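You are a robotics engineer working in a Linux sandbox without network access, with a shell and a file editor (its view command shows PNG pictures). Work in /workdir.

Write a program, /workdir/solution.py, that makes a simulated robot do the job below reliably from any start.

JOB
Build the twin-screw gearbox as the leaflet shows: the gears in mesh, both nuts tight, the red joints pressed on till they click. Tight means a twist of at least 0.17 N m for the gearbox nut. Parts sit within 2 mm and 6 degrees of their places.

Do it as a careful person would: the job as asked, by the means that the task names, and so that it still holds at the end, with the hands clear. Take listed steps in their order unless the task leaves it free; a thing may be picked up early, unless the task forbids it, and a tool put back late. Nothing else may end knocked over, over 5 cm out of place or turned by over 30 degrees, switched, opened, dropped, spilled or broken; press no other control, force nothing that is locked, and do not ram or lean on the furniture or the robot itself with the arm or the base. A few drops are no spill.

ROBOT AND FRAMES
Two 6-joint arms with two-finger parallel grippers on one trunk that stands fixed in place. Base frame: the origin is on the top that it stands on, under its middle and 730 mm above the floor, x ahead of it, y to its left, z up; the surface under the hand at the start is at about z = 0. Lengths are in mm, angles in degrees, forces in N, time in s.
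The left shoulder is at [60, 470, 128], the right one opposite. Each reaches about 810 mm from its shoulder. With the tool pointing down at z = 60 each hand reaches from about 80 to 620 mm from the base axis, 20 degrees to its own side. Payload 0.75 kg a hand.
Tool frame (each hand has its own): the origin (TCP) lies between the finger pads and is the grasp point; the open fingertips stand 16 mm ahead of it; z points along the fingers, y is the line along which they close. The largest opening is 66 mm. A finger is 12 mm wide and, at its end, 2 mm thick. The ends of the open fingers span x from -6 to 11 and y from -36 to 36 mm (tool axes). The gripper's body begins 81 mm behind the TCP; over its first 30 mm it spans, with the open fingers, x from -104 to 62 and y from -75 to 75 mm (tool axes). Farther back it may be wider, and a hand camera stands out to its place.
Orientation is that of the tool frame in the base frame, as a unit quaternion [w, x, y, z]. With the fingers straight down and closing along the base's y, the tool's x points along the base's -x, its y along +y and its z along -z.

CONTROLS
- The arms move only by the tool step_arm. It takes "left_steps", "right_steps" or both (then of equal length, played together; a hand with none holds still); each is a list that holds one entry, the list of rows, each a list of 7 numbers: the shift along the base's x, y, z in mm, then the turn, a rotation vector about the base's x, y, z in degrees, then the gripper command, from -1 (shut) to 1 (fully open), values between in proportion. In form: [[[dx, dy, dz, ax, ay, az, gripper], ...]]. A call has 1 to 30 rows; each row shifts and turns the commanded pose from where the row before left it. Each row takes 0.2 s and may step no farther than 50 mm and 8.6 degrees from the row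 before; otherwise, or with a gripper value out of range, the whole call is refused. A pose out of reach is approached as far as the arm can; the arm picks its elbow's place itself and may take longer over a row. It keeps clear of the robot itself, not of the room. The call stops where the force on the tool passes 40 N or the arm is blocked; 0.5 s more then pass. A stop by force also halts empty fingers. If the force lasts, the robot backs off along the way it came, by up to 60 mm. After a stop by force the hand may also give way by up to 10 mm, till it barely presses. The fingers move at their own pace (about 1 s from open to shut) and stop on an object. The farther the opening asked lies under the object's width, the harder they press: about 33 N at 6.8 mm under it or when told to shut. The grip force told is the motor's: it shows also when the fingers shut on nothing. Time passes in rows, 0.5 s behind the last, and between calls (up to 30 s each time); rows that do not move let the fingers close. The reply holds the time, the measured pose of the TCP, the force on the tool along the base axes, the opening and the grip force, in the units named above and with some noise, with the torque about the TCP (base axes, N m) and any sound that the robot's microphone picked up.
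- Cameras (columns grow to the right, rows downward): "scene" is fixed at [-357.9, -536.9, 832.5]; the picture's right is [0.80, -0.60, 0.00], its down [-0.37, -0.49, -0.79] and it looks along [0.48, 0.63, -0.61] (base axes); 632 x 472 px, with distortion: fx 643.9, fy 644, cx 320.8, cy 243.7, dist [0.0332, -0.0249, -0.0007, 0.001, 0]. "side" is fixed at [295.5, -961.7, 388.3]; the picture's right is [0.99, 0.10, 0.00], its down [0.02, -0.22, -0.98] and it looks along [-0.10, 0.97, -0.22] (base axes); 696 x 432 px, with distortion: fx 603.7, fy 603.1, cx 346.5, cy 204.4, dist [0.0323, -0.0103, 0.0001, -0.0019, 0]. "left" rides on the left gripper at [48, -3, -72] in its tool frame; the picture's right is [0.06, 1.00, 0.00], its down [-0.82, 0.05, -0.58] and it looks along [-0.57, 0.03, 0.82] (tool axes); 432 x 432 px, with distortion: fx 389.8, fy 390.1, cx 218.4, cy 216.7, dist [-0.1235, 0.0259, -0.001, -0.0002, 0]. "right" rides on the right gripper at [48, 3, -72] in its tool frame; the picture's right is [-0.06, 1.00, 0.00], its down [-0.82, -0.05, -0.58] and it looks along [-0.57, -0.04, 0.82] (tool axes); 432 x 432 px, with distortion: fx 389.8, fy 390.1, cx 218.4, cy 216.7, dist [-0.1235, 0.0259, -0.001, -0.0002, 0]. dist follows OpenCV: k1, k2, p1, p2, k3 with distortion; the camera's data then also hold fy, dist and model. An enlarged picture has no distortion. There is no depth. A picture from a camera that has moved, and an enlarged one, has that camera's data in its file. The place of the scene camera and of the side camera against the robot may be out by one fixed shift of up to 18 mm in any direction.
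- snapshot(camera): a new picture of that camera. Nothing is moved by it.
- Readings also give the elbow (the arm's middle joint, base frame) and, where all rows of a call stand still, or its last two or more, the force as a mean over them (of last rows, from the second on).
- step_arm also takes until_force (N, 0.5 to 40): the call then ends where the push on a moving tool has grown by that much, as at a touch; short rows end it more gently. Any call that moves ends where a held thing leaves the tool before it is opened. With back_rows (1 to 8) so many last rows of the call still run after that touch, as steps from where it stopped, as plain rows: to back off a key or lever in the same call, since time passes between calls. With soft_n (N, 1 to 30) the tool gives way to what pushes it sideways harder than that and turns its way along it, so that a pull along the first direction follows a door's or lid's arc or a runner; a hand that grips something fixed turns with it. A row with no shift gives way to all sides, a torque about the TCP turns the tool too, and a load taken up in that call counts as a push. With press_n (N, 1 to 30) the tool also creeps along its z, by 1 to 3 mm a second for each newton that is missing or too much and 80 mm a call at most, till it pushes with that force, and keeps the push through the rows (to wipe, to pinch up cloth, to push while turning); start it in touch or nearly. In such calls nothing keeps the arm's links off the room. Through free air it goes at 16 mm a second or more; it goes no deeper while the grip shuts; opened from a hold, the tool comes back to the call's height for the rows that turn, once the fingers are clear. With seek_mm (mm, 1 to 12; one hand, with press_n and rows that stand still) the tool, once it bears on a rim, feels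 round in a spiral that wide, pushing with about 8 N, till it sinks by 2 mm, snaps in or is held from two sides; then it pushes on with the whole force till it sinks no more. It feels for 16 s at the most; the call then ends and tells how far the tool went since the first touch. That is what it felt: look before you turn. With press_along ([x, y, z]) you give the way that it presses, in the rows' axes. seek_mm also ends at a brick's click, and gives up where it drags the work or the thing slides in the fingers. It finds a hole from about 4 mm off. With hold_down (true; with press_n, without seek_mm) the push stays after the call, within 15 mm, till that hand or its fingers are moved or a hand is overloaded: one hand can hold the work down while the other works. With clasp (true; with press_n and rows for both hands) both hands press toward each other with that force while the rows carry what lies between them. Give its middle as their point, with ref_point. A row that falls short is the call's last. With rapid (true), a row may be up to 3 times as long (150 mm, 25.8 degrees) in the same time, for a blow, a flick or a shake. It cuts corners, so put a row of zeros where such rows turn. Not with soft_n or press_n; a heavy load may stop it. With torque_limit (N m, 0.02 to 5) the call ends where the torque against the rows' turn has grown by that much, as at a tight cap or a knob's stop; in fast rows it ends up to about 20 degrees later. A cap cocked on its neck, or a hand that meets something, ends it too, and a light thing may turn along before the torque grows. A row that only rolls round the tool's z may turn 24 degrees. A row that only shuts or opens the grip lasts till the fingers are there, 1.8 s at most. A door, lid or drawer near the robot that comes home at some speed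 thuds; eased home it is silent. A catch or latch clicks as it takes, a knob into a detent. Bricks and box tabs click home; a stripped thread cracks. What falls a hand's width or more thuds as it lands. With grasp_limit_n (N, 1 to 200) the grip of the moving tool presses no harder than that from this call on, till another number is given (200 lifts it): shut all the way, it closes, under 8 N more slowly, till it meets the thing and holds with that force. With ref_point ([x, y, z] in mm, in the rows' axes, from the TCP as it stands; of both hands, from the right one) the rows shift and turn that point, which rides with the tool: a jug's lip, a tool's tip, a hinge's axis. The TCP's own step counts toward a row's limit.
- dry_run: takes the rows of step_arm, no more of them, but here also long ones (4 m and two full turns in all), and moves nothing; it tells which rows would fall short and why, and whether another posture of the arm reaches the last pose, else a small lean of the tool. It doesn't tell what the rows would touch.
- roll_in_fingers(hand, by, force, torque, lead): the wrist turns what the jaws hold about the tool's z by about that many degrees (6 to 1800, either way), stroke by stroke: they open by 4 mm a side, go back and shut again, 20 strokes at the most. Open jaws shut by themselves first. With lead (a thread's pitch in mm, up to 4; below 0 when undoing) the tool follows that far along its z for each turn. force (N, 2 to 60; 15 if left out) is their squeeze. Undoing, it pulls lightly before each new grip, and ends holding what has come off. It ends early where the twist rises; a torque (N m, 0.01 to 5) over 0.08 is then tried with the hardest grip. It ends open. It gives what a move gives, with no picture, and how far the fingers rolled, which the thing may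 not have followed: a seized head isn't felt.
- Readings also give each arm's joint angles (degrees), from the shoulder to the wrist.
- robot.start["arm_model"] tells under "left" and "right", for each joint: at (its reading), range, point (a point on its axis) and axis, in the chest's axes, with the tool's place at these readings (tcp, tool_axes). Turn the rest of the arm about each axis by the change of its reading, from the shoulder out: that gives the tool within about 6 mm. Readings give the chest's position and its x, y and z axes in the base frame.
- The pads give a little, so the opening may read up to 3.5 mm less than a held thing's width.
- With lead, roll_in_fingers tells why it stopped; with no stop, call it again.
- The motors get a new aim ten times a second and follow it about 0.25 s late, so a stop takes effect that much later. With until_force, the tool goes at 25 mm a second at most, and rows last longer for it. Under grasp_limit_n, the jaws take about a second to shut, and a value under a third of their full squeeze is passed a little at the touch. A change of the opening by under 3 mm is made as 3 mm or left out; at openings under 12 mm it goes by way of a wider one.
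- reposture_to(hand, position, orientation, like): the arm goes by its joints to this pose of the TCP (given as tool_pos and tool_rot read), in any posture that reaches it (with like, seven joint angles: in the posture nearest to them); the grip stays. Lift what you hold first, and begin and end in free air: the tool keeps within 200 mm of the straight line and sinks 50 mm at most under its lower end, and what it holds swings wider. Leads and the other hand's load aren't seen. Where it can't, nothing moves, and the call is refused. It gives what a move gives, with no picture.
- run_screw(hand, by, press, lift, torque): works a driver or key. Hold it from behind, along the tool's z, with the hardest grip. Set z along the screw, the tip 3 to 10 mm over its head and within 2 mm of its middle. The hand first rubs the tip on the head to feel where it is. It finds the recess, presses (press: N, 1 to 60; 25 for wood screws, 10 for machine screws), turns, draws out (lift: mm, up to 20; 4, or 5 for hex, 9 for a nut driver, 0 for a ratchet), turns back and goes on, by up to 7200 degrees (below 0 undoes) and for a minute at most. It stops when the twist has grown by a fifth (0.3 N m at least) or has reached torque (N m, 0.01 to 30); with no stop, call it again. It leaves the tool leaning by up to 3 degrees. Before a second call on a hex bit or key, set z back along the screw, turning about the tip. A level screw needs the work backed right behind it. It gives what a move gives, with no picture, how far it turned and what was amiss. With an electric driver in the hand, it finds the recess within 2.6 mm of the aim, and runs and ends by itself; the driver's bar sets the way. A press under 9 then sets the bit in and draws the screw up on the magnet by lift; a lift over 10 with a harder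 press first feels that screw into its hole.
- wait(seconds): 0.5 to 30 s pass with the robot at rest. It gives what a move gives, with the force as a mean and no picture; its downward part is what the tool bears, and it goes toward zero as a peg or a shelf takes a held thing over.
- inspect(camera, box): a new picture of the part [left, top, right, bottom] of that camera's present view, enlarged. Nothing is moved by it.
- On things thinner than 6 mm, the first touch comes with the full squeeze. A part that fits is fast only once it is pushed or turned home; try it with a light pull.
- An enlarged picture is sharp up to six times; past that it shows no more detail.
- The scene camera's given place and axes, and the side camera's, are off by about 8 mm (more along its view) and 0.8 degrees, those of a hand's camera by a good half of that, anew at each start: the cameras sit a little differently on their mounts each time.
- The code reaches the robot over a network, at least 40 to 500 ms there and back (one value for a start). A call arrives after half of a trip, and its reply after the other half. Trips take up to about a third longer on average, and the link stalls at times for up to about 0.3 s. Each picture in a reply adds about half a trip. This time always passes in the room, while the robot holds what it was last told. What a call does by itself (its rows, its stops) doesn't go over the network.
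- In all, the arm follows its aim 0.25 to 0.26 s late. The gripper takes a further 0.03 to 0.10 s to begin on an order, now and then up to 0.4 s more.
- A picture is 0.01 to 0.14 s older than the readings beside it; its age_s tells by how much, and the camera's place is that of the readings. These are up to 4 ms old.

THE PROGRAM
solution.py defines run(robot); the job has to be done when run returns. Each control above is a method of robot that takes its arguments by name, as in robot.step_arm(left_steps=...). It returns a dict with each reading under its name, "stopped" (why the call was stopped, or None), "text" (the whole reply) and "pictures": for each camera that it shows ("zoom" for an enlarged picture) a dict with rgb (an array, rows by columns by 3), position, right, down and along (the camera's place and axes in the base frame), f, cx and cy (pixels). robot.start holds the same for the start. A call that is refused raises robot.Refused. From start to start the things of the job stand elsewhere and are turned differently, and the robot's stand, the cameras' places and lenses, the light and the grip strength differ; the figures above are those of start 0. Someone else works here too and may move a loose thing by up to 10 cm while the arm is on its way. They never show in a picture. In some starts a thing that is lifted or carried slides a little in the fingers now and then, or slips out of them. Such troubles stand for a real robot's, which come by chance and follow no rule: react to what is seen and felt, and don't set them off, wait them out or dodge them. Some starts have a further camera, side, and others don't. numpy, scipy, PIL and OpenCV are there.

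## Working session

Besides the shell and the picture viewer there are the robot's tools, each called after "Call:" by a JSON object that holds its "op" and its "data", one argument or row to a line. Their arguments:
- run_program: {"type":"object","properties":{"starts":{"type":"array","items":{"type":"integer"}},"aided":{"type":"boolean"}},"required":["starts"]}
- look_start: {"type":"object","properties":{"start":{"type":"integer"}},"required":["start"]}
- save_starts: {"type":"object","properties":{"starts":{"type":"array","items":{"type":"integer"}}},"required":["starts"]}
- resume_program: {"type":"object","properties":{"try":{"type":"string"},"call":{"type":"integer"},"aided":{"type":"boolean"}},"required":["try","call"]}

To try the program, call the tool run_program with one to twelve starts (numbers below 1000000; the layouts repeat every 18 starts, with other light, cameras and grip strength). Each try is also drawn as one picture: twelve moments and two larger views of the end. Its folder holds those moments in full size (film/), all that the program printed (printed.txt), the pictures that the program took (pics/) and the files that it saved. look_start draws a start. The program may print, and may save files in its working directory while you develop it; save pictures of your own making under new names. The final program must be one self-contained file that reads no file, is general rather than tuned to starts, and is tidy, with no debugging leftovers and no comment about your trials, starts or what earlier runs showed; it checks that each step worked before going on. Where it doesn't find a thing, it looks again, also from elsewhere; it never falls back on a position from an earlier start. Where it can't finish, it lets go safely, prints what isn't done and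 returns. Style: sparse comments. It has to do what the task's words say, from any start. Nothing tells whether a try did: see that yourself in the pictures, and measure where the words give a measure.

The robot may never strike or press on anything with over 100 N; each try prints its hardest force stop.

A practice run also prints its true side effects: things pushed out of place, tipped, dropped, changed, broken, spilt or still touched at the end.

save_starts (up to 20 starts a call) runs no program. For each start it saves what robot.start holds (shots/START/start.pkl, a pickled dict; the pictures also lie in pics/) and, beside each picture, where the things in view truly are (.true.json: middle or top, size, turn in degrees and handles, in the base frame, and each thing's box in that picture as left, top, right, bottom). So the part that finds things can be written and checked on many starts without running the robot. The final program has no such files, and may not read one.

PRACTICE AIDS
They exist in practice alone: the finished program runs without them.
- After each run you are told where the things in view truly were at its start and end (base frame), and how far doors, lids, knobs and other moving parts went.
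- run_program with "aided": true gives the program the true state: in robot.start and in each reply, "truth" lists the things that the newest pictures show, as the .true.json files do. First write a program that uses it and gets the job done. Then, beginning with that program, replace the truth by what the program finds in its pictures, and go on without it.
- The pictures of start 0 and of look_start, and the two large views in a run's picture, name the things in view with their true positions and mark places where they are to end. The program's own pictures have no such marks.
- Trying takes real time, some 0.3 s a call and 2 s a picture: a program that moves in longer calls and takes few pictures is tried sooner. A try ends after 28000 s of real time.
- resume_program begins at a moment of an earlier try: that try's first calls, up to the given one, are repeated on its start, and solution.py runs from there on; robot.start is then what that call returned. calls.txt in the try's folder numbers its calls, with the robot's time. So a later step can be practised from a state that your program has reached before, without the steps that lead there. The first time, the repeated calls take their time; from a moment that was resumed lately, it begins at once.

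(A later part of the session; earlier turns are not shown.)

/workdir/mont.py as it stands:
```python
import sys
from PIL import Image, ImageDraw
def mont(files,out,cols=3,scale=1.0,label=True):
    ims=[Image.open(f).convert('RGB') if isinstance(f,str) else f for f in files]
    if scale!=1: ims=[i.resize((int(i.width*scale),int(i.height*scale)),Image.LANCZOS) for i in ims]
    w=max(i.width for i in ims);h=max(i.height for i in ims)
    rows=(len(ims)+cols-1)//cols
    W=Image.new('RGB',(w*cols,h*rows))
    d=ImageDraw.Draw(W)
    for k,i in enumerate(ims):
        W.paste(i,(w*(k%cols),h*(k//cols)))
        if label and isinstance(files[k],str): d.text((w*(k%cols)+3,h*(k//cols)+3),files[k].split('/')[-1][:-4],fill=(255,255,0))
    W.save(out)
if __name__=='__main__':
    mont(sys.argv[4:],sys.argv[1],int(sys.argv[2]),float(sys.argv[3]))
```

```bash
cd /workdir/runs/003_start0; cut -c1-170 printed.txt | head -52; ls pics; python3 ../../mont.py ../../pics/m.png 4 1 $(ls pics/*.png | grep -v 000_)
```

```text
t=3.1 cmd=[290. 180. 200.] p=[287.9 183.3 197.4] e=[-2.1  3.3 -2.6] er=[ 0.57  0.23 -0.23] F=[-3.4, 5.1, -2.7] q=[51.6, 2.0, 0.0, 93.5, -0.2, 85.2, 51.4] None
zero
t=4.1 cmd=[290. 180. 200.] p=[288.2 182.8 197.3] e=[-1.8  2.8 -2.7] er=[ 0.57  0.23 -0.11] F=[-4.3, 4.0, -1.5] q=[51.6, 2.1, 0.0, 93.5, -0.2, 85.1, 51.5] None
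t=5.1 cmd=[290. 180. 200.] p=[288.3 182.8 197.4] e=[-1.7  2.8 -2.6] er=[ 0.57  0.23 -0.11] F=[-3.3, 3.5, -1.4] q=[51.6, 2.1, 0.0, 93.4, -0.2, 85.1, 51.5] None
t=6.2 cmd=[290. 180. 200.] p=[288.4 182.6 197.5] e=[-1.6  2.6 -2.5] er=[ 0.46  0.23 -0.11] F=[-3.1, 3.6, -0.9] q=[51.6, 2.1, 0.0, 93.4, -0.2, 85.1, 51.5] None
taken ['stopped', 'text', 'taken', 'pictures']
axis 0
t=7.7 cmd=[290.5 180.  200. ] p=[288.7 181.9 197.8] e=[-1.8  1.9 -2.2] er=[ 0.46  0.11 -0.23] F=[-3.1, 4.4, -2.3] q=[51.6, 2.1, 0.0, 93.2, -0.2, 85.1, 51.5] None
t=8.7 cmd=[291. 180. 200.] p=[288.9 181.7 197.9] e=[-2.1  1.7 -2.1] er=[ 0.34  0.11 -0.23] F=[-3.4, 4.3, -2.3] q=[51.6, 2.2, 0.0, 93.2, -0.2, 85.1, 51.5] None
t=9.7 cmd=[291.5 180.  200. ] p=[289.  181.6 198.1] e=[-2.5  1.6 -1.9] er=[ 0.34  0.11 -0.23] F=[-3.4, 4.7, -2.8] q=[51.6, 2.2, 0.0, 93.1, -0.2, 85.1, 51.5] None
t=10.8 cmd=[292. 180. 200.] p=[289.6 181.9 198.1] e=[-2.4  1.9 -1.9] er=[ 0.46 -0.11 -0.11] F=[-3.0, 4.0, -1.8] q=[51.6, 2.2, 0.0, 93.1, -0.3, 85.1, 51.6] None
t=11.8 cmd=[292.5 180.  200. ] p=[290.  181.1 197.4] e=[-2.5  1.1 -2.6] er=[ 0.57 -0.   -0.11] F=[-4.4, 3.7, -2.6] q=[51.7, 2.4, 0.0, 93.0, -0.3, 85.1, 51.6] None
t=12.8 cmd=[293. 180. 200.] p=[290.1 180.9 197.4] e=[-2.9  0.9 -2.6] er=[ 0.57 -0.   -0.11] F=[-3.4, 2.5, -1.4] q=[51.7, 2.4, 0.0, 92.9, -0.3, 85.1, 51.6] None
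t=13.8 cmd=[292.5 180.  200. ] p=[290.2 180.9 197.5] e=[-2.3  0.9 -2.5] er=[ 0.46 -0.   -0.11] F=[-2.8, 3.1, -2.4] q=[51.7, 2.4, 0.0, 92.9, -0.3, 85.1, 51.6] None
t=14.8 cmd=[292. 180. 200.] p=[290.3 180.8 197.6] e=[-1.7  0.8 -2.4] er=[ 0.46 -0.   -0.11] F=[-3.1, 3.0, -1.7] q=[51.6, 2.5, 0.0, 92.9, -0.3, 85.1, 51.6] None
t=15.8 cmd=[291.5 180.  200. ] p=[290.4 180.8 197.7] e=[-1.1  0.8 -2.3] er=[ 0.46 -0.11 -0.11] F=[-2.5, 3.2, -1.5] q=[51.6, 2.5, 0.0, 92.9, -0.3, 85.1, 51.6] None
t=16.8 cmd=[291. 180. 200.] p=[290.4 180.7 197.8] e=[-0.6  0.7 -2.2] er=[ 0.46 -0.11 -0.11] F=[-2.3, 2.1, -1.8] q=[51.6, 2.5, 0.0, 92.8, -0.3, 85.1, 51.6] None
t=17.9 cmd=[290.5 180.  200. ] p=[290.4 180.6 197.8] e=[-0.1  0.6 -2.2] er=[ 0.46 -0.11 -0.11] F=[-1.4, 2.0, -1.8] q=[51.7, 2.5, 0.0, 92.8, -0.3, 85.1, 51.6] None
t=18.9 cmd=[290. 180. 200.] p=[290.5 180.6 197.8] e=[ 0.5  0.6 -2.2] er=[ 0.46 -0.11 -0.11] F=[0.0, -0.4, -0.4] q=[51.7, 2.5, 0.0, 92.8, -0.3, 85.1, 51.6] None
t=19.9 cmd=[289.5 180.  200. ] p=[289.7 180.1 197.7] e=[ 0.2  0.1 -2.3] er=[ 0.46 -0.11 -0.11] F=[1.3, -0.4, 0.9] q=[51.8, 2.5, 0.0, 92.8, -0.3, 85.1, 51.7] None
t=20.9 cmd=[289. 180. 200.] p=[289.6 180.1 197.7] e=[ 0.6  0.1 -2.3] er=[ 0.46 -0.11 -0.11] F=[0.6, -0.4, 0.2] q=[51.8, 2.5, 0.0, 92.8, -0.4, 85.1, 51.7] None
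axis 1
t=21.9 cmd=[289.  180.5 200. ] p=[289.6 180.1 197.6] e=[ 0.6 -0.4 -2.4] er=[ 0.46 -0.11 -0.11] F=[1.3, -1.4, 1.2] q=[51.8, 2.5, 0.0, 92.8, -0.4, 85.1, 51.7] None
t=22.9 cmd=[289. 181. 200.] p=[289.5 180.1 197.6] e=[ 0.5 -0.9 -2.4] er=[ 0.46 -0.11 -0.11] F=[1.6, -2.9, 1.4] q=[51.8, 2.5, 0.0, 92.9, -0.4, 85.1, 51.7] None
t=23.9 cmd=[289.  181.5 200. ] p=[289.4 180.2 197.5] e=[ 0.4 -1.3 -2.5] er=[ 0.57 -0.11 -0.11] F=[1.8, -3.5, 1.2] q=[51.8, 2.4, 0.0, 92.9, -0.4, 85.1, 51.7] None
t=25.0 cmd=[289. 182. 200.] p=[289.4 180.3 197.5] e=[ 0.4 -1.7 -2.5] er=[ 0.57 -0.   -0.11] F=[1.7, -2.3, -0.5] q=[51.8, 2.4, 0.0, 92.9, -0.4, 85.1, 51.7] None
t=26.0 cmd=[289.  182.5 200. ] p=[289.  180.9 196.7] e=[-0.  -1.6 -3.3] er=[ 0.69  0.11 -0.11] F=[3.6, -4.0, 1.5] q=[51.8, 2.4, 0.0, 93.1, -0.4, 85.1, 51.7] None
t=27.0 cmd=[289. 183. 200.] p=[288.9 181.  196.6] e=[-0.1 -2.  -3.4] er=[ 0.69  0.11 -0.11] F=[2.5, -3.9, 1.8] q=[51.8, 2.4, 0.0, 93.1, -0.4, 85.1, 51.7] None
t=28.0 cmd=[289.  182.5 200. ] p=[288.9 181.2 196.6] e=[-0.1 -1.3 -3.4] er=[ 0.69  0.11 -0.11] F=[3.3, -4.9, 2.1] q=[51.8, 2.4, 0.0, 93.2, -0.4, 85.1, 51.7] None
t=29.1 cmd=[289. 182. 200.] p=[288.8 181.2 196.5] e=[-0.2 -0.8 -3.5] er=[ 0.8   0.11 -0.11] F=[3.0, -3.7, 2.0] q=[51.8, 2.4, 0.0, 93.2, -0.4, 85.1, 51.7] None
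t=30.1 cmd=[289.  181.5 200. ] p=[288.8 181.3 196.5] e=[-0.2 -0.2 -3.5] er=[ 0.8   0.11 -0.11] F=[0.1, -1.8, 0.2] q=[51.8, 2.4, 0.0, 93.2, -0.4, 85.1, 51.7] None
t=31.1 cmd=[289. 181. 200.] p=[288.8 181.3 196.6] e=[-0.2  0.3 -3.4] er=[ 0.8   0.11 -0.11] F=[0.4, -1.4, -0.3] q=[51.8, 2.4, 0.0, 93.2, -0.4, 85.1, 51.7] None
t=32.1 cmd=[289.  180.5 200. ] p=[288.8 181.3 196.6] e=[-0.2  0.8 -3.4] er=[ 0.69  0.11 -0.11] F=[0.5, -1.6, 0.7] q=[51.8, 2.4, 0.0, 93.2, -0.4, 85.1, 51.7] None
t=33.1 cmd=[289. 180. 200.] p=[288.8 181.3 196.7] e=[-0.2  1.3 -3.3] er=[ 0.69  0.11 -0.11] F=[-0.5, 1.7, -1.3] q=[51.8, 2.4, 0.0, 93.2, -0.4, 85.1, 51.7] None
t=34.1 cmd=[289.  179.5 200. ] p=[288.6 181.1 196.8] e=[-0.4  1.6 -3.2] er=[ 0.69 -0.   -0.11] F=[-1.1, 1.3, -2.2] q=[51.9, 2.4, 0.0, 93.2, -0.4, 85.1, 51.8] None
t=35.1 cmd=[289. 179. 200.] p=[288.6 180.9 196.9] e=[-0.4  1.9 -3.1] er=[ 0.69 -0.   -0.11] F=[-1.8, 2.3, -1.7] q=[51.9, 2.4, 0.0, 93.2, -0.4, 85.1, 51.8] None
axis 2
t=36.2 cmd=[289.  179.  200.5] p=[288.7 180.9 197. ] e=[-0.3  1.9 -3.5] er=[ 0.69 -0.   -0.11] F=[-1.4, 2.3, -1.0] q=[51.9, 2.4, 0.0, 93.1, -0.4, 85.1, 51.8] None
t=37.2 cmd=[289. 179. 201.] p=[288.3 180.6 197.1] e=[-0.7  1.6 -3.9] er=[ 0.69 -0.   -0.11] F=[-3.3, 3.8, -2.6] q=[51.9, 2.4, 0.0, 93.0, -0.4, 85.2, 51.9] None
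t=38.2 cmd=[289.  179.  201.5] p=[288.3 180.5 197.3] e=[-0.7  1.5 -4.2] er=[ 0.69 -0.   -0.11] F=[-1.6, 3.8, -2.9] q=[51.9, 2.4, 0.0, 93.0, -0.4, 85.2, 51.9] None
t=39.2 cmd=[289. 179. 202.] p=[288.2 180.6 197.6] e=[-0.8  1.6 -4.4] er=[ 0.69 -0.   -0.11] F=[-1.3, 3.9, -3.8] q=[51.9, 2.4, 0.0, 92.9, -0.4, 85.3, 51.9] None
t=40.3 cmd=[289.  179.  202.5] p=[288.4 180.6 198.2] e=[-0.6  1.6 -4.3] er=[ 0.69 -0.   -0.11] F=[-2.1, 2.6, -3.6] q=[52.0, 2.4, 0.0, 92.9, -0.4, 85.4, 51.9] None
t=41.3 cmd=[289. 179. 203.] p=[288.3 180.6 198.5] e=[-0.7  1.6 -4.5] er=[ 0.69 -0.   -0.11] F=[-2.4, 3.5, -2.8] q=[52.0, 2.4, 0.0, 92.8, -0.4, 85.4, 51.9] None
t=42.3 cmd=[289.  179.  202.5] p=[288.4 180.5 198.7] e=[-0.6  1.5 -3.8] er=[ 0.69 -0.   -0.11] F=[-2.2, 3.2, -3.9] q=[52.0, 2.4, 0.0, 92.8, -0.4, 85.4, 51.9] None
t=43.3 cmd=[289. 179. 202.] p=[288.2 180.3 198.7] e=[-0.8  1.3 -3.3] er=[ 0.69 -0.   -0.11] F=[-1.6, 3.1, -2.6] q=[52.0, 2.4, 0.0, 92.7, -0.4, 85.4, 51.9] None
t=44.4 cmd=[289.  179.  201.5] p=[288.2 180.2 198.8] e=[-0.8  1.2 -2.7] er=[ 0.69 -0.   -0.11] F=[-0.1, 1.7, 0.0] q=[52.0, 2.4, 0.0, 92.7, -0.4, 85.4, 51.9] None
t=45.4 cmd=[289. 179. 201.] p=[288.4 180.1 198.8] e=[-0.6  1.1 -2.2] er=[ 0.57 -0.11 -0.11] F=[-0.4, 0.0, 0.6] q=[52.0, 2.4, 0.0, 92.7, -0.4, 85.4, 51.9] None
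t=46.4 cmd=[289.  179.  200.5] p=[288.4 180.  198.8] e=[-0.6  1.  -1.7] er=[ 0.57 -0.11 -0.11] F=[-0.3, 0.2, 0.7] q=[52.0, 2.4, 0.0, 92.7, -0.4, 85.4, 51.9] None
t=47.4 cmd=[289. 179. 200.] p=[288.8 179.5 198.7] e=[-0.2  0.5 -1.3] er=[ 0.46 -0.23 -0.11] F=[2.5, -2.9, 3.6] q=[52.0, 2.4, 0.0, 92.7, -0.4, 85.2, 51.9] None
t=48.5 cmd=[289.  179.  199.5] p=[288.7 179.5 198.5] e=[-0.3  0.5 -1. ] er=[ 0.46 -0.23 -0.11] F=[2.2, -2.0, 3.5] q=[52.0, 2.4, 0.0, 92.8, -0.4, 85.2, 51.9] None
t=49.5 cmd=[289. 179. 199.] p=[288.9 179.2 198.2] e=[-0.1  0.2 -0.8] er=[ 0.46 -0.23 -0.11] F=[1.1, -2.2, 3.6] q=[52.0, 2.4, 0.0, 92.8, -0.4, 85.0, 51.9] None
t=50.9 cmd=[310. 180. 150.] p=[308.2 178.5 152.6] e=[-1.8 -1.5  2.6] er=[ 0.23 -0.46 -0.11] F=[0.1, -1.0, 2.5] q=[49.8, 5.9, 0.0, 97.2, -0.4, 76.8, 49.7] None
000_left.json
000_left.png
000_right.json
000_right.png
000_scene.json
000_scene.png
000_side.json
000_side.png
006_left.json
006_left.png
058_left.json
058_left.png
059_zoom.json
059_zoom.png
062_left.json
062_left.png
065_zoom.json
065_zoom.png
067_left.json
067_left.png
068_zoom.json
068_zoom.png
071_zoom.json
071_zoom.png
073_zoom.json
073_zoom.png
076_zoom.json
076_zoom.png
081_zoom.json
081_zoom.png
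083_left.json
083_left.png
```

View /workdir/pics/m.png

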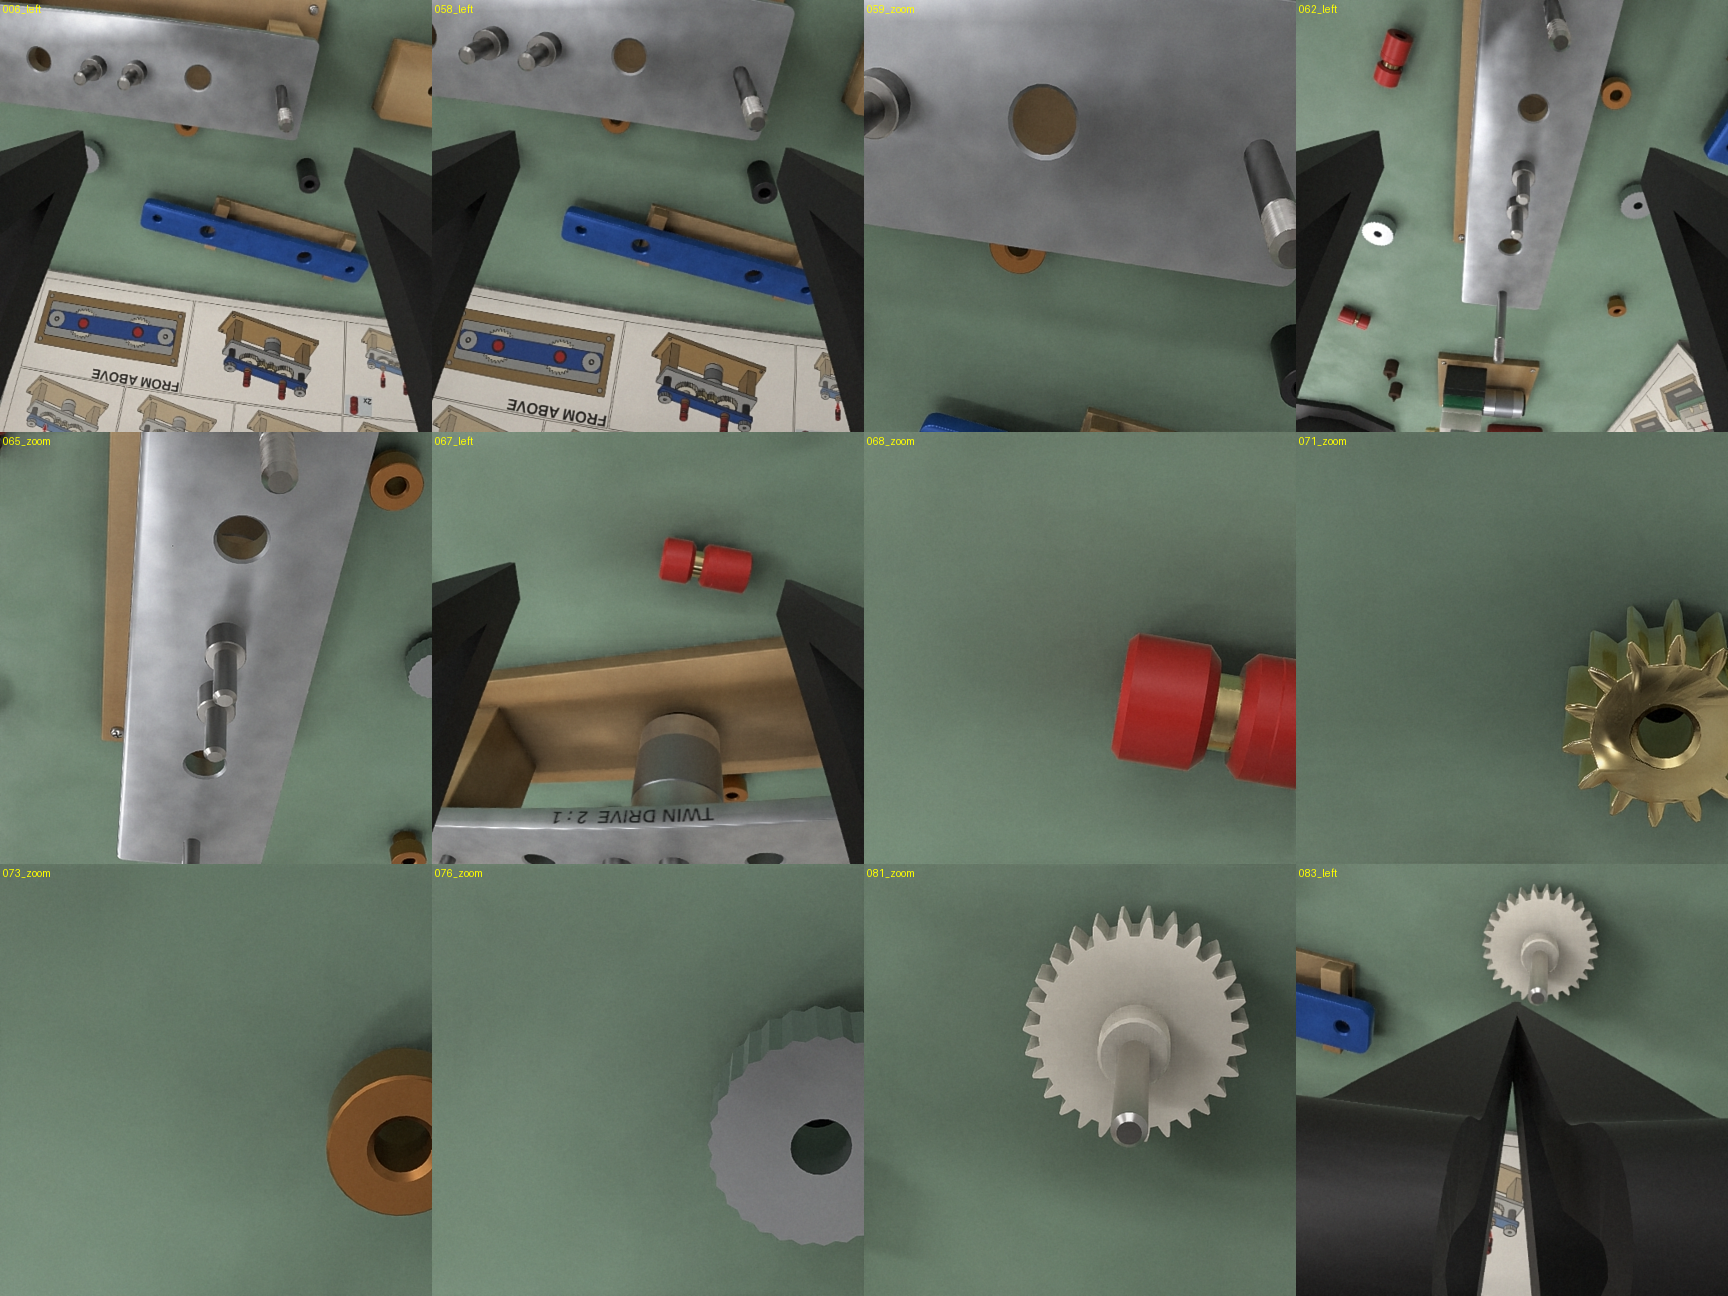

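```bash
cd /workdir; cat > t1.py <<'E'
import json,numpy as np
def ray(js,u,v):
    c=json.load(open(js)); d=np.array(c['along'])+np.array(c['right'])*(u-c['cx'])/c['f']+np.array(c['down'])*(v-c['cy'])/c['f']
    return np.array(c['position']),d/np.linalg.norm(d)
def tri(rs):
    A=sum(np.eye(3)-np.outer(d,d) for o,d in rs); b=sum((np.eye(3)-np.outer(d,d))@o for o,d in rs)
    p=np.linalg.solve(A,b); return p.round(1),[round(float(np.linalg.norm(np.cross(p-o,d))),1) for o,d in rs]
A='runs/002_start0/pics/006_zoom.json';B='runs/002_start0/pics/007_zoom.json'
for n,a,b in [('studtop far',(204,43),(273,31)),('studtop near',(446,220),(270,119)),('studfoot near',(437,299),(269,227)),('corner near -x',(418,337),(209,238)),('corner near +x',(495,293),(329,239)),('corner far -x',(146,129),(222,118)),('sleeve top 367,233,28',(259,96),(418,192)),('sg 224,231,11',(52,227),(143,219)),('nut 381,62,13',(503,274),(468,338)),('woodcorner',(397,465),(176,394))]:
    print(n,tri([ray(A,*a),ray(B,*b)]))
E
python3 t1.py; python3 -c "
import pickle,numpy as np
for s in range(18):
    st=pickle.load(open(f'shots/{s}/start.pkl','rb'))
    m=st['arm_model']['left']; print(s,m['point'][:2],st['arm_model']['right']['point'][:2], st['pictures']['side']['position'], st['pictures']['left']['cx'],st['pictures']['scene']['f'])
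"
```

```text
studtop far (array([289.5, 165.6, 116.5]), [10.7, 10.7])
studtop near (array([2.899e+02, 2.000e-01, 1.183e+02]), [8.9, 8.9])
studfoot near (array([290.4,  -1.1,  71.4]), [8.9, 8.9])
corner near -x (array([266.1, -13.6,  70.3]), [9.3, 9.3])
corner near +x (array([315.2, -13.7,  71.1]), [8.6, 8.6])
corner far -x (array([264.9, 176.8,  68.1]), [10.0, 10.0])
sleeve top 367,233,28 (array([363.9, 200.4,  26.7]), [11.4, 11.4])
sg 224,231,11 (array([225.1, 200.7,   6.7]), [10.7, 10.7])
nut 381,62,13 (array([378.2,  32.6,  13.5]), [10.2, 10.2])
woodcorner (array([253.5, -23.1,   4. ]), [9.0, 9.0])
0 [[60.0, 470.0, -48.0], [60.0, 470.0, 0.0]] [[60.0, -470.0, -48.0], [60.0, -470.0, 0.0]] [ 295.5 -961.7  388.3] 218.4 643.9
1 [[60.0, 470.0, -48.0], [60.0, 470.0, 0.0]] [[60.0, -470.0, -48.0], [60.0, -470.0, 0.0]] [-172.8 -541.4  347.7] 218.4 573.4
2 [[60.0, 470.0, -48.0], [60.0, 470.0, 0.0]] [[60.0, -470.0, -48.0], [60.0, -470.0, 0.0]] [ 376.  -931.2  663.2] 218.4 582.3
3 [[60.0, 470.0, -48.0], [60.0, 470.0, 0.0]] [[60.0, -470.0, -48.0], [60.0, -470.0, 0.0]] [  123.6 -1030.7   415.3] 218.4 643.9
4 [[60.0, 470.0, -48.0], [60.0, 470.0, 0.0]] [[60.0, -470.0, -48.0], [60.0, -470.0, 0.0]] [-257.  -480.1  321.7] 218.4 594.0
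5 [[60.0, 470.0, -48.0], [60.0, 470.0, 0.0]] [[60.0, -470.0, -48.0], [60.0, -470.0, 0.0]] [ 220.1 -920.   367.5] 218.4 604.3
6 [[60.0, 470.0, -48.0], [60.0, 470.0, 0.0]] [[60.0, -470.0, -48.0], [60.0, -470.0, 0.0]] [-272.5 -496.9  395.2] 218.4 541.6
7 [[60.0, 470.0, -48.0], [60.0, 470.0, 0.0]] [[60.0, -470.0, -48.0], [60.0, -470.0, 0.0]] [ 386.9 -879.   506.5] 218.4 643.9
8 [[60.0, 470.0, -48.0], [60.0, 470.0, 0.0]] [[60.0, -470.0, -48.0], [60.0, -470.0, 0.0]] [ 116.6 -919.2  392.9] 218.4 643.9
9 [[60.0, 470.0, -48.0], [60.0, 470.0, 0.0]] [[60.0, -470.0, -48.0], [60.0, -470.0, 0.0]] [ 487.  -857.5  427.4] 218.4 643.9
10 [[60.0, 470.0, -48.0], [60.0, 470.0, 0.0]] [[60.0, -470.0, -48.0], [60.0, -470.0, 0.0]] [-271.1 -383.5  345.9] 218.4 551.4
11 [[60.0, 470.0, -48.0], [60.0, 470.0, 0.0]] [[60.0, -470.0, -48.0], [60.0, -470.0, 0.0]] [ 192.6 -954.3  438. ] 218.4 643.9
12 [[60.0, 470.0, -48.0], [60.0, 470.0, 0.0]] [[60.0, -470.0, -48.0], [60.0, -470.0, 0.0]] [ 178.2 -698.2  420. ] 218.4 573.3
13 [[60.0, 470.0, -48.0], [60.0, 470.0, 0.0]] [[60.0, -470.0, -48.0], [60.0, -470.0, 0.0]] [ 545.1 -848.8  406.9] 218.4 546.1
14 [[60.0, 470.0, -48.0], [60.0, 470.0, 0.0]] [[60.0, -470.0, -48.0], [60.0, -470.0, 0.0]] [ 566.9 -845.9  337.6] 218.4 643.9
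15 [[60.0, 470.0, -48.0], [60.0, 470.0, 0.0]] [[60.0, -470.0, -48.0], [60.0, -470.0, 0.0]] [ 387.3 -897.   340. ] 218.4 643.9
16 [[60.0, 470.0, -48.0], [60.0, 470.0, 0.0]] [[60.0, -470.0, -48.0], [60.0, -470.0, 0.0]] [ -63.2 -848.5  498.2] 218.4 643.9
17 [[60.0, 470.0, -48.0], [60.0, 470.0, 0.0]] [[60.0, -470.0, -48.0], [60.0, -470.0, 0.0]] [-224.7 -587.7  409.5] 218.4 643.9
```

```bash
cd /workdir; cat > explib.py <<'E'
import numpy as np, pickle
from scipy.spatial.transform import Rotation as Rot
def q2R(q): return Rot.from_quat([q[1],q[2],q[3],q[0]]).as_matrix()
DOWN=np.diag([-1.,1,-1])
def Rz(a): return Rot.from_euler('z',a,degrees=True).as_matrix()
def Ry(a): return Rot.from_euler('y',a,degrees=True).as_matrix()
def Rx(a): return Rot.from_euler('x',a,degrees=True).as_matrix()
class A:
    def __init__(s,robot,h,log):
        s.robot=robot;s.h=h;s.r=robot.start;s.g=1;s.log=log
        s.p,s.R=s.pose()
    def pose(s): return np.array(s.r[s.h+'_tool_pos']),q2R(s.r[s.h+'_tool_rot'])
    def step(s,rows,say=False,**k):
        h=s.h
        r=s.robot.step_arm(**{h+'_steps':[[list(map(float,x)) for x in rows]]},**k); s.r=r
        for x in rows:
            s.p=s.p+np.array(x[:3]); s.R=Rot.from_rotvec(x[3:6],degrees=True).as_matrix()@s.R
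        p,R=s.pose()
        s.log.append(('move',h,rows,k,r))
        if say or r['stopped']: print(f"t={r['clock']:.1f} cmd={np.round(s.p,1)} e={np.round(p-s.p,1)} er={np.round(Rot.from_matrix(R@s.R.T).as_rotvec(degrees=True),2)} F={r[h+'_contact_force']} w={r[h+'_gripper_width']} {r['stopped']}")
        return r
    def goto(s,p,R,v=30,pad=0,**k):
        d=np.array(p)-s.p; w=Rot.from_matrix(R@s.R.T).as_rotvec(degrees=True)
        n=int(max(1,np.ceil(np.linalg.norm(d)/v),np.ceil(np.linalg.norm(w)/8)))
        return s.step([[*(d/n),*(w/n),s.g]]*n+[[0]*6+[s.g]]*pad,**k)
    def snap(s,box=(0,0,432,432),cam=None,tag=''):
        r=s.robot.inspect(camera=cam or s.h,box=list(map(int,box)))
        s.log.append(('pic',cam or s.h,tag,r,s.r)); return r
E
cat explib.py > solution.py; cat >> solution.py <<'E'
def run(robot):
    log=[]; a=A(robot,'left',log)
    rng=np.random.default_rng(0)
    B=np.array([290,110,70.])
    a.goto([260,200,230],DOWN)
    for yaw in [0,30,60,30,0,-30,-60,-90,-120,-150,-180,-150,-100,-50,0]:
        for k in range(3):
            tilt=[0,rng.uniform(-30,30),rng.uniform(-15,15)][k]; roll=[0,0,rng.uniform(-20,20)][k]
            R=Rz(yaw)@Rx(roll)@Ry(-tilt)@DOWN
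            D=rng.uniform(200,250)
            ang=np.radians(rng.uniform(17,24))
            d=R@np.array([-np.sin(ang),0,np.cos(ang)])
            cam=B+[0,rng.uniform(-20,20),0]-D*d
            p=cam-R@np.array([48,-3,-72])
            if p[2]<160: p=p-d*(160-p[2])/-d[2]
            a.goto(p,R,pad=2,say=True); a.snap(tag='base')
    pickle.dump(log,open('log.pkl','wb'))
E
```

```text
(no output)
```

Call:
{"op": "run_program", "data": {
  "starts": [0]
}}

```text
start 0: the program ran to its end; ended at 111 s after 91 calls; force stops 0; side effects: none; picture: runs/004_start0/film.png
truly, at the start (base frame, mm): bronze bush middle [151.0, 178.0, 8.0], turned -98.0 degrees; bronze bush middle [178.0, 369.0, 8.0], turned -99.0 degrees; bronze bush middle [403.0, -59.0, 8.0], turned 109.0 degrees; bronze bush middle [341.0, 140.0, 8.0], turned 62.0 degrees; large gear middle [7.0, 318.0, 32.0], turned 69.0 degrees; small gear middle [224.0, 231.0, 6.0], turned 165.0 degrees; spacer sleeve middle [70.0, 117.0, 14.0], turned -158.0 degrees; large gear middle [396.0, 375.0, 32.0], turned -164.0 degrees; small gear middle [174.0, 299.0, 6.0], turned -115.0 degrees; spacer sleeve middle [367.0, 233.0, 14.0], turned -91.0 degrees; bearing bar middle [434.0, 206.0, 17.0], turned -99.0 degrees; gearbox nut middle [191.0, 6.0, 7.0], turned -36.0 degrees; drive joint middle [211.0, 142.0, 8.0], turned -110.0 degrees; gearbox nut middle [381.0, 62.0, 7.0], turned -121.0 degrees; drive joint middle [151.0, -124.0, 8.0], turned -24.0 degrees; pump nut middle [270.0, -295.0, 96.0], turned -90.0 degrees
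truly, at the end (base frame, mm): bronze bush middle [151.0, 178.0, 8.0], turned -98.0 degrees; bronze bush middle [178.0, 369.0, 8.0], turned -99.0 degrees; bronze bush middle [403.0, -59.0, 8.0], turned 109.0 degrees; bronze bush middle [341.0, 140.0, 8.0], turned 62.0 degrees; large gear middle [7.0, 318.0, 32.0], turned 69.0 degrees; small gear middle [224.0, 231.0, 6.0], turned 165.0 degrees; spacer sleeve middle [70.0, 117.0, 14.0], turned -158.0 degrees; large gear middle [396.0, 375.0, 32.0], turned -164.0 degrees; small gear middle [174.0, 299.0, 6.0], turned -115.0 degrees; spacer sleeve middle [367.0, 233.0, 14.0], turned -91.0 degrees; bearing bar middle [434.0, 206.0, 17.0], turned -99.0 degrees; gearbox nut middle [191.0, 6.0, 7.0], turned -36.0 degrees; drive joint middle [211.0, 142.0, 8.0], turned -110.0 degrees; gearbox nut middle [381.0, 62.0, 7.0], turned -121.0 degrees; drive joint middle [151.0, -124.0, 8.0], turned -24.0 degrees; pump nut middle [270.0, -295.0, 96.0], turned -90.0 degrees
=[293.  141.4 198. ] e=[ 1.1 -1.5 -7.9] er=[ 0.49  0.81 -0.16] F=[2.9, -6.3, 0.3] w=65.9 None
t=57.2 cmd=[293.  192.3 182.8] e=[ 0.4  0.9 -3.6] er=[ 0.35  1.12 -0.18] F=[4.6, -6.0, 2.3] w=65.9 None
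t=59.5 cmd=[287.8 127.7 212.1] e=[-1.   2.6 -2.3] er=[-0.26  0.74 -0.3 ] F=[-4.4, 6.5, -3.7] w=65.9 None
t=62.0 cmd=[309.7 151.2 224.7] e=[ 1.8 -0.2 -7.9] er=[0.59 1.27 0.  ] F=[4.5, -7.4, 1.9] w=65.9 None
t=64.5 cmd=[268.2  74.3 212.5] e=[-0.1 -1.  -3.2] er=[ 0.1   1.17 -0.29] F=[-3.7, 10.3, -3.4] w=65.9 None
t=66.7 cmd=[264.6 118.2 187.7] e=[-0.7 -0.5 -6.9] er=[ 1.37  1.19 -0.28] F=[3.4, -8.4, 1.7] w=65.9 None
t=69.5 cmd=[310.3 132.8 201.8] e=[-1.5  2.1 -3.3] er=[0.65 1.12 0.02] F=[-4.0, 5.9, -3.7] w=65.9 None
t=71.7 cmd=[373.9 142.3 207.7] e=[ 0.8  2.4 -5.1] er=[0.48 1.15 0.11] F=[-8.5, 5.5, -4.3] w=65.9 None
t=73.9 cmd=[348.3 169.7 214.4] e=[ 1.4  0.2 -8.8] er=[ 0.71  2.   -0.19] F=[6.5, -5.4, 2.6] w=65.9 None
t=76.3 cmd=[329.5  93.7 214.5] e=[-0.9  1.  -4.9] er=[0.92 1.38 0.23] F=[-5.0, 7.9, -3.6] w=65.9 None
t=78.4 cmd=[298.1 108.  217. ] e=[ 1.8  0.6 -9.3] er=[1.71 1.68 0.21] F=[5.5, -8.8, 2.0] w=65.9 None
t=80.7 cmd=[277.3 166.7 209.9] e=[-1.1 -0.3 -5.7] er=[ 1.33  1.49 -0.22] F=[3.1, -5.7, 2.3] w=65.9 None
t=83.5 cmd=[317.  109.9 192.5] e=[-2.5  1.2 -4.9] er=[ 0.84  1.29 -0.45] F=[-4.5, 5.9, -2.1] w=65.9 None
t=85.4 cmd=[320.  133.6 186.4] e=[  0.6  -0.3 -10.3] er=[1.3  1.62 0.33] F=[6.6, -7.9, 0.7] w=65.9 None
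t=87.3 cmd=[327.2  70.4 216.3] e=[-1.2  5.2 -9.4] er=[-0.84  1.25  0.28] F=[-5.0, 9.0, -3.7] w=65.9 None
t=90.4 cmd=[301.1 140.5 216.7] e=[ -2.5   6.1 -14.8] er=[ 0.45  0.53 -0.3 ] F=[1.1, -1.8, -1.9] w=65.9 None
t=92.8 cmd=[287.3  63.7 215.1] e=[-0.2  6.3 -6. ] er=[-0.85 -0.46 -0.86] F=[-5.5, 12.0, -4.9] w=65.9 None
t=95.1 cmd=[275.8 141.5 208. ] e=[ 0.2  5.3 -9. ] er=[-0.06 -0.28 -0.44] F=[2.9, -7.1, 2.5] w=65.9 None
t=98.2 cmd=[269.2 159.  223.3] e=[ -0.2   5.  -10.1] er=[ 1.16 -1.04 -0.41] F=[2.9, -4.5, -0.2] w=65.9 None
t=100.5 cmd=[297.2 110.2 209.9] e=[-1.1  7.5 -6.1] er=[ 0.64 -1.77 -0.52] F=[-5.5, 8.1, -2.7] w=65.9 None
t=103.2 cmd=[282.9 183.3 207.3] e=[ 0.   4.6 -8.5] er=[ 1.12 -0.96  0.66] F=[4.9, -5.6, 1.6] w=65.9 None
t=106.2 cmd=[251.1  96.5 201.3] e=[-0.9  7.9 -6.1] er=[ 2.18 -0.69 -0.11] F=[-3.1, 7.3, -3.1] w=65.9 None
t=108.4 cmd=[228.2 102.  187. ] e=[  0.3   5.3 -11.9] er=[ 2.61 -0.59  0.4 ] F=[2.8, -8.8, 2.5] w=65.9 None
t=110.5 cmd=[273.4  89.5 192.3] e=[-1.   7.8 -7.3] er=[ 2.13 -0.87 -0.09] F=[-3.6, 6.2, -2.8] w=65.9 None
```

```bash
cd /workdir; cd runs/004_start0;  python3 ../../mont.py ../../pics/m.png 8 0.5 $(ls pics/*.png | grep -v 000_)
```

```text
(no output)
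```

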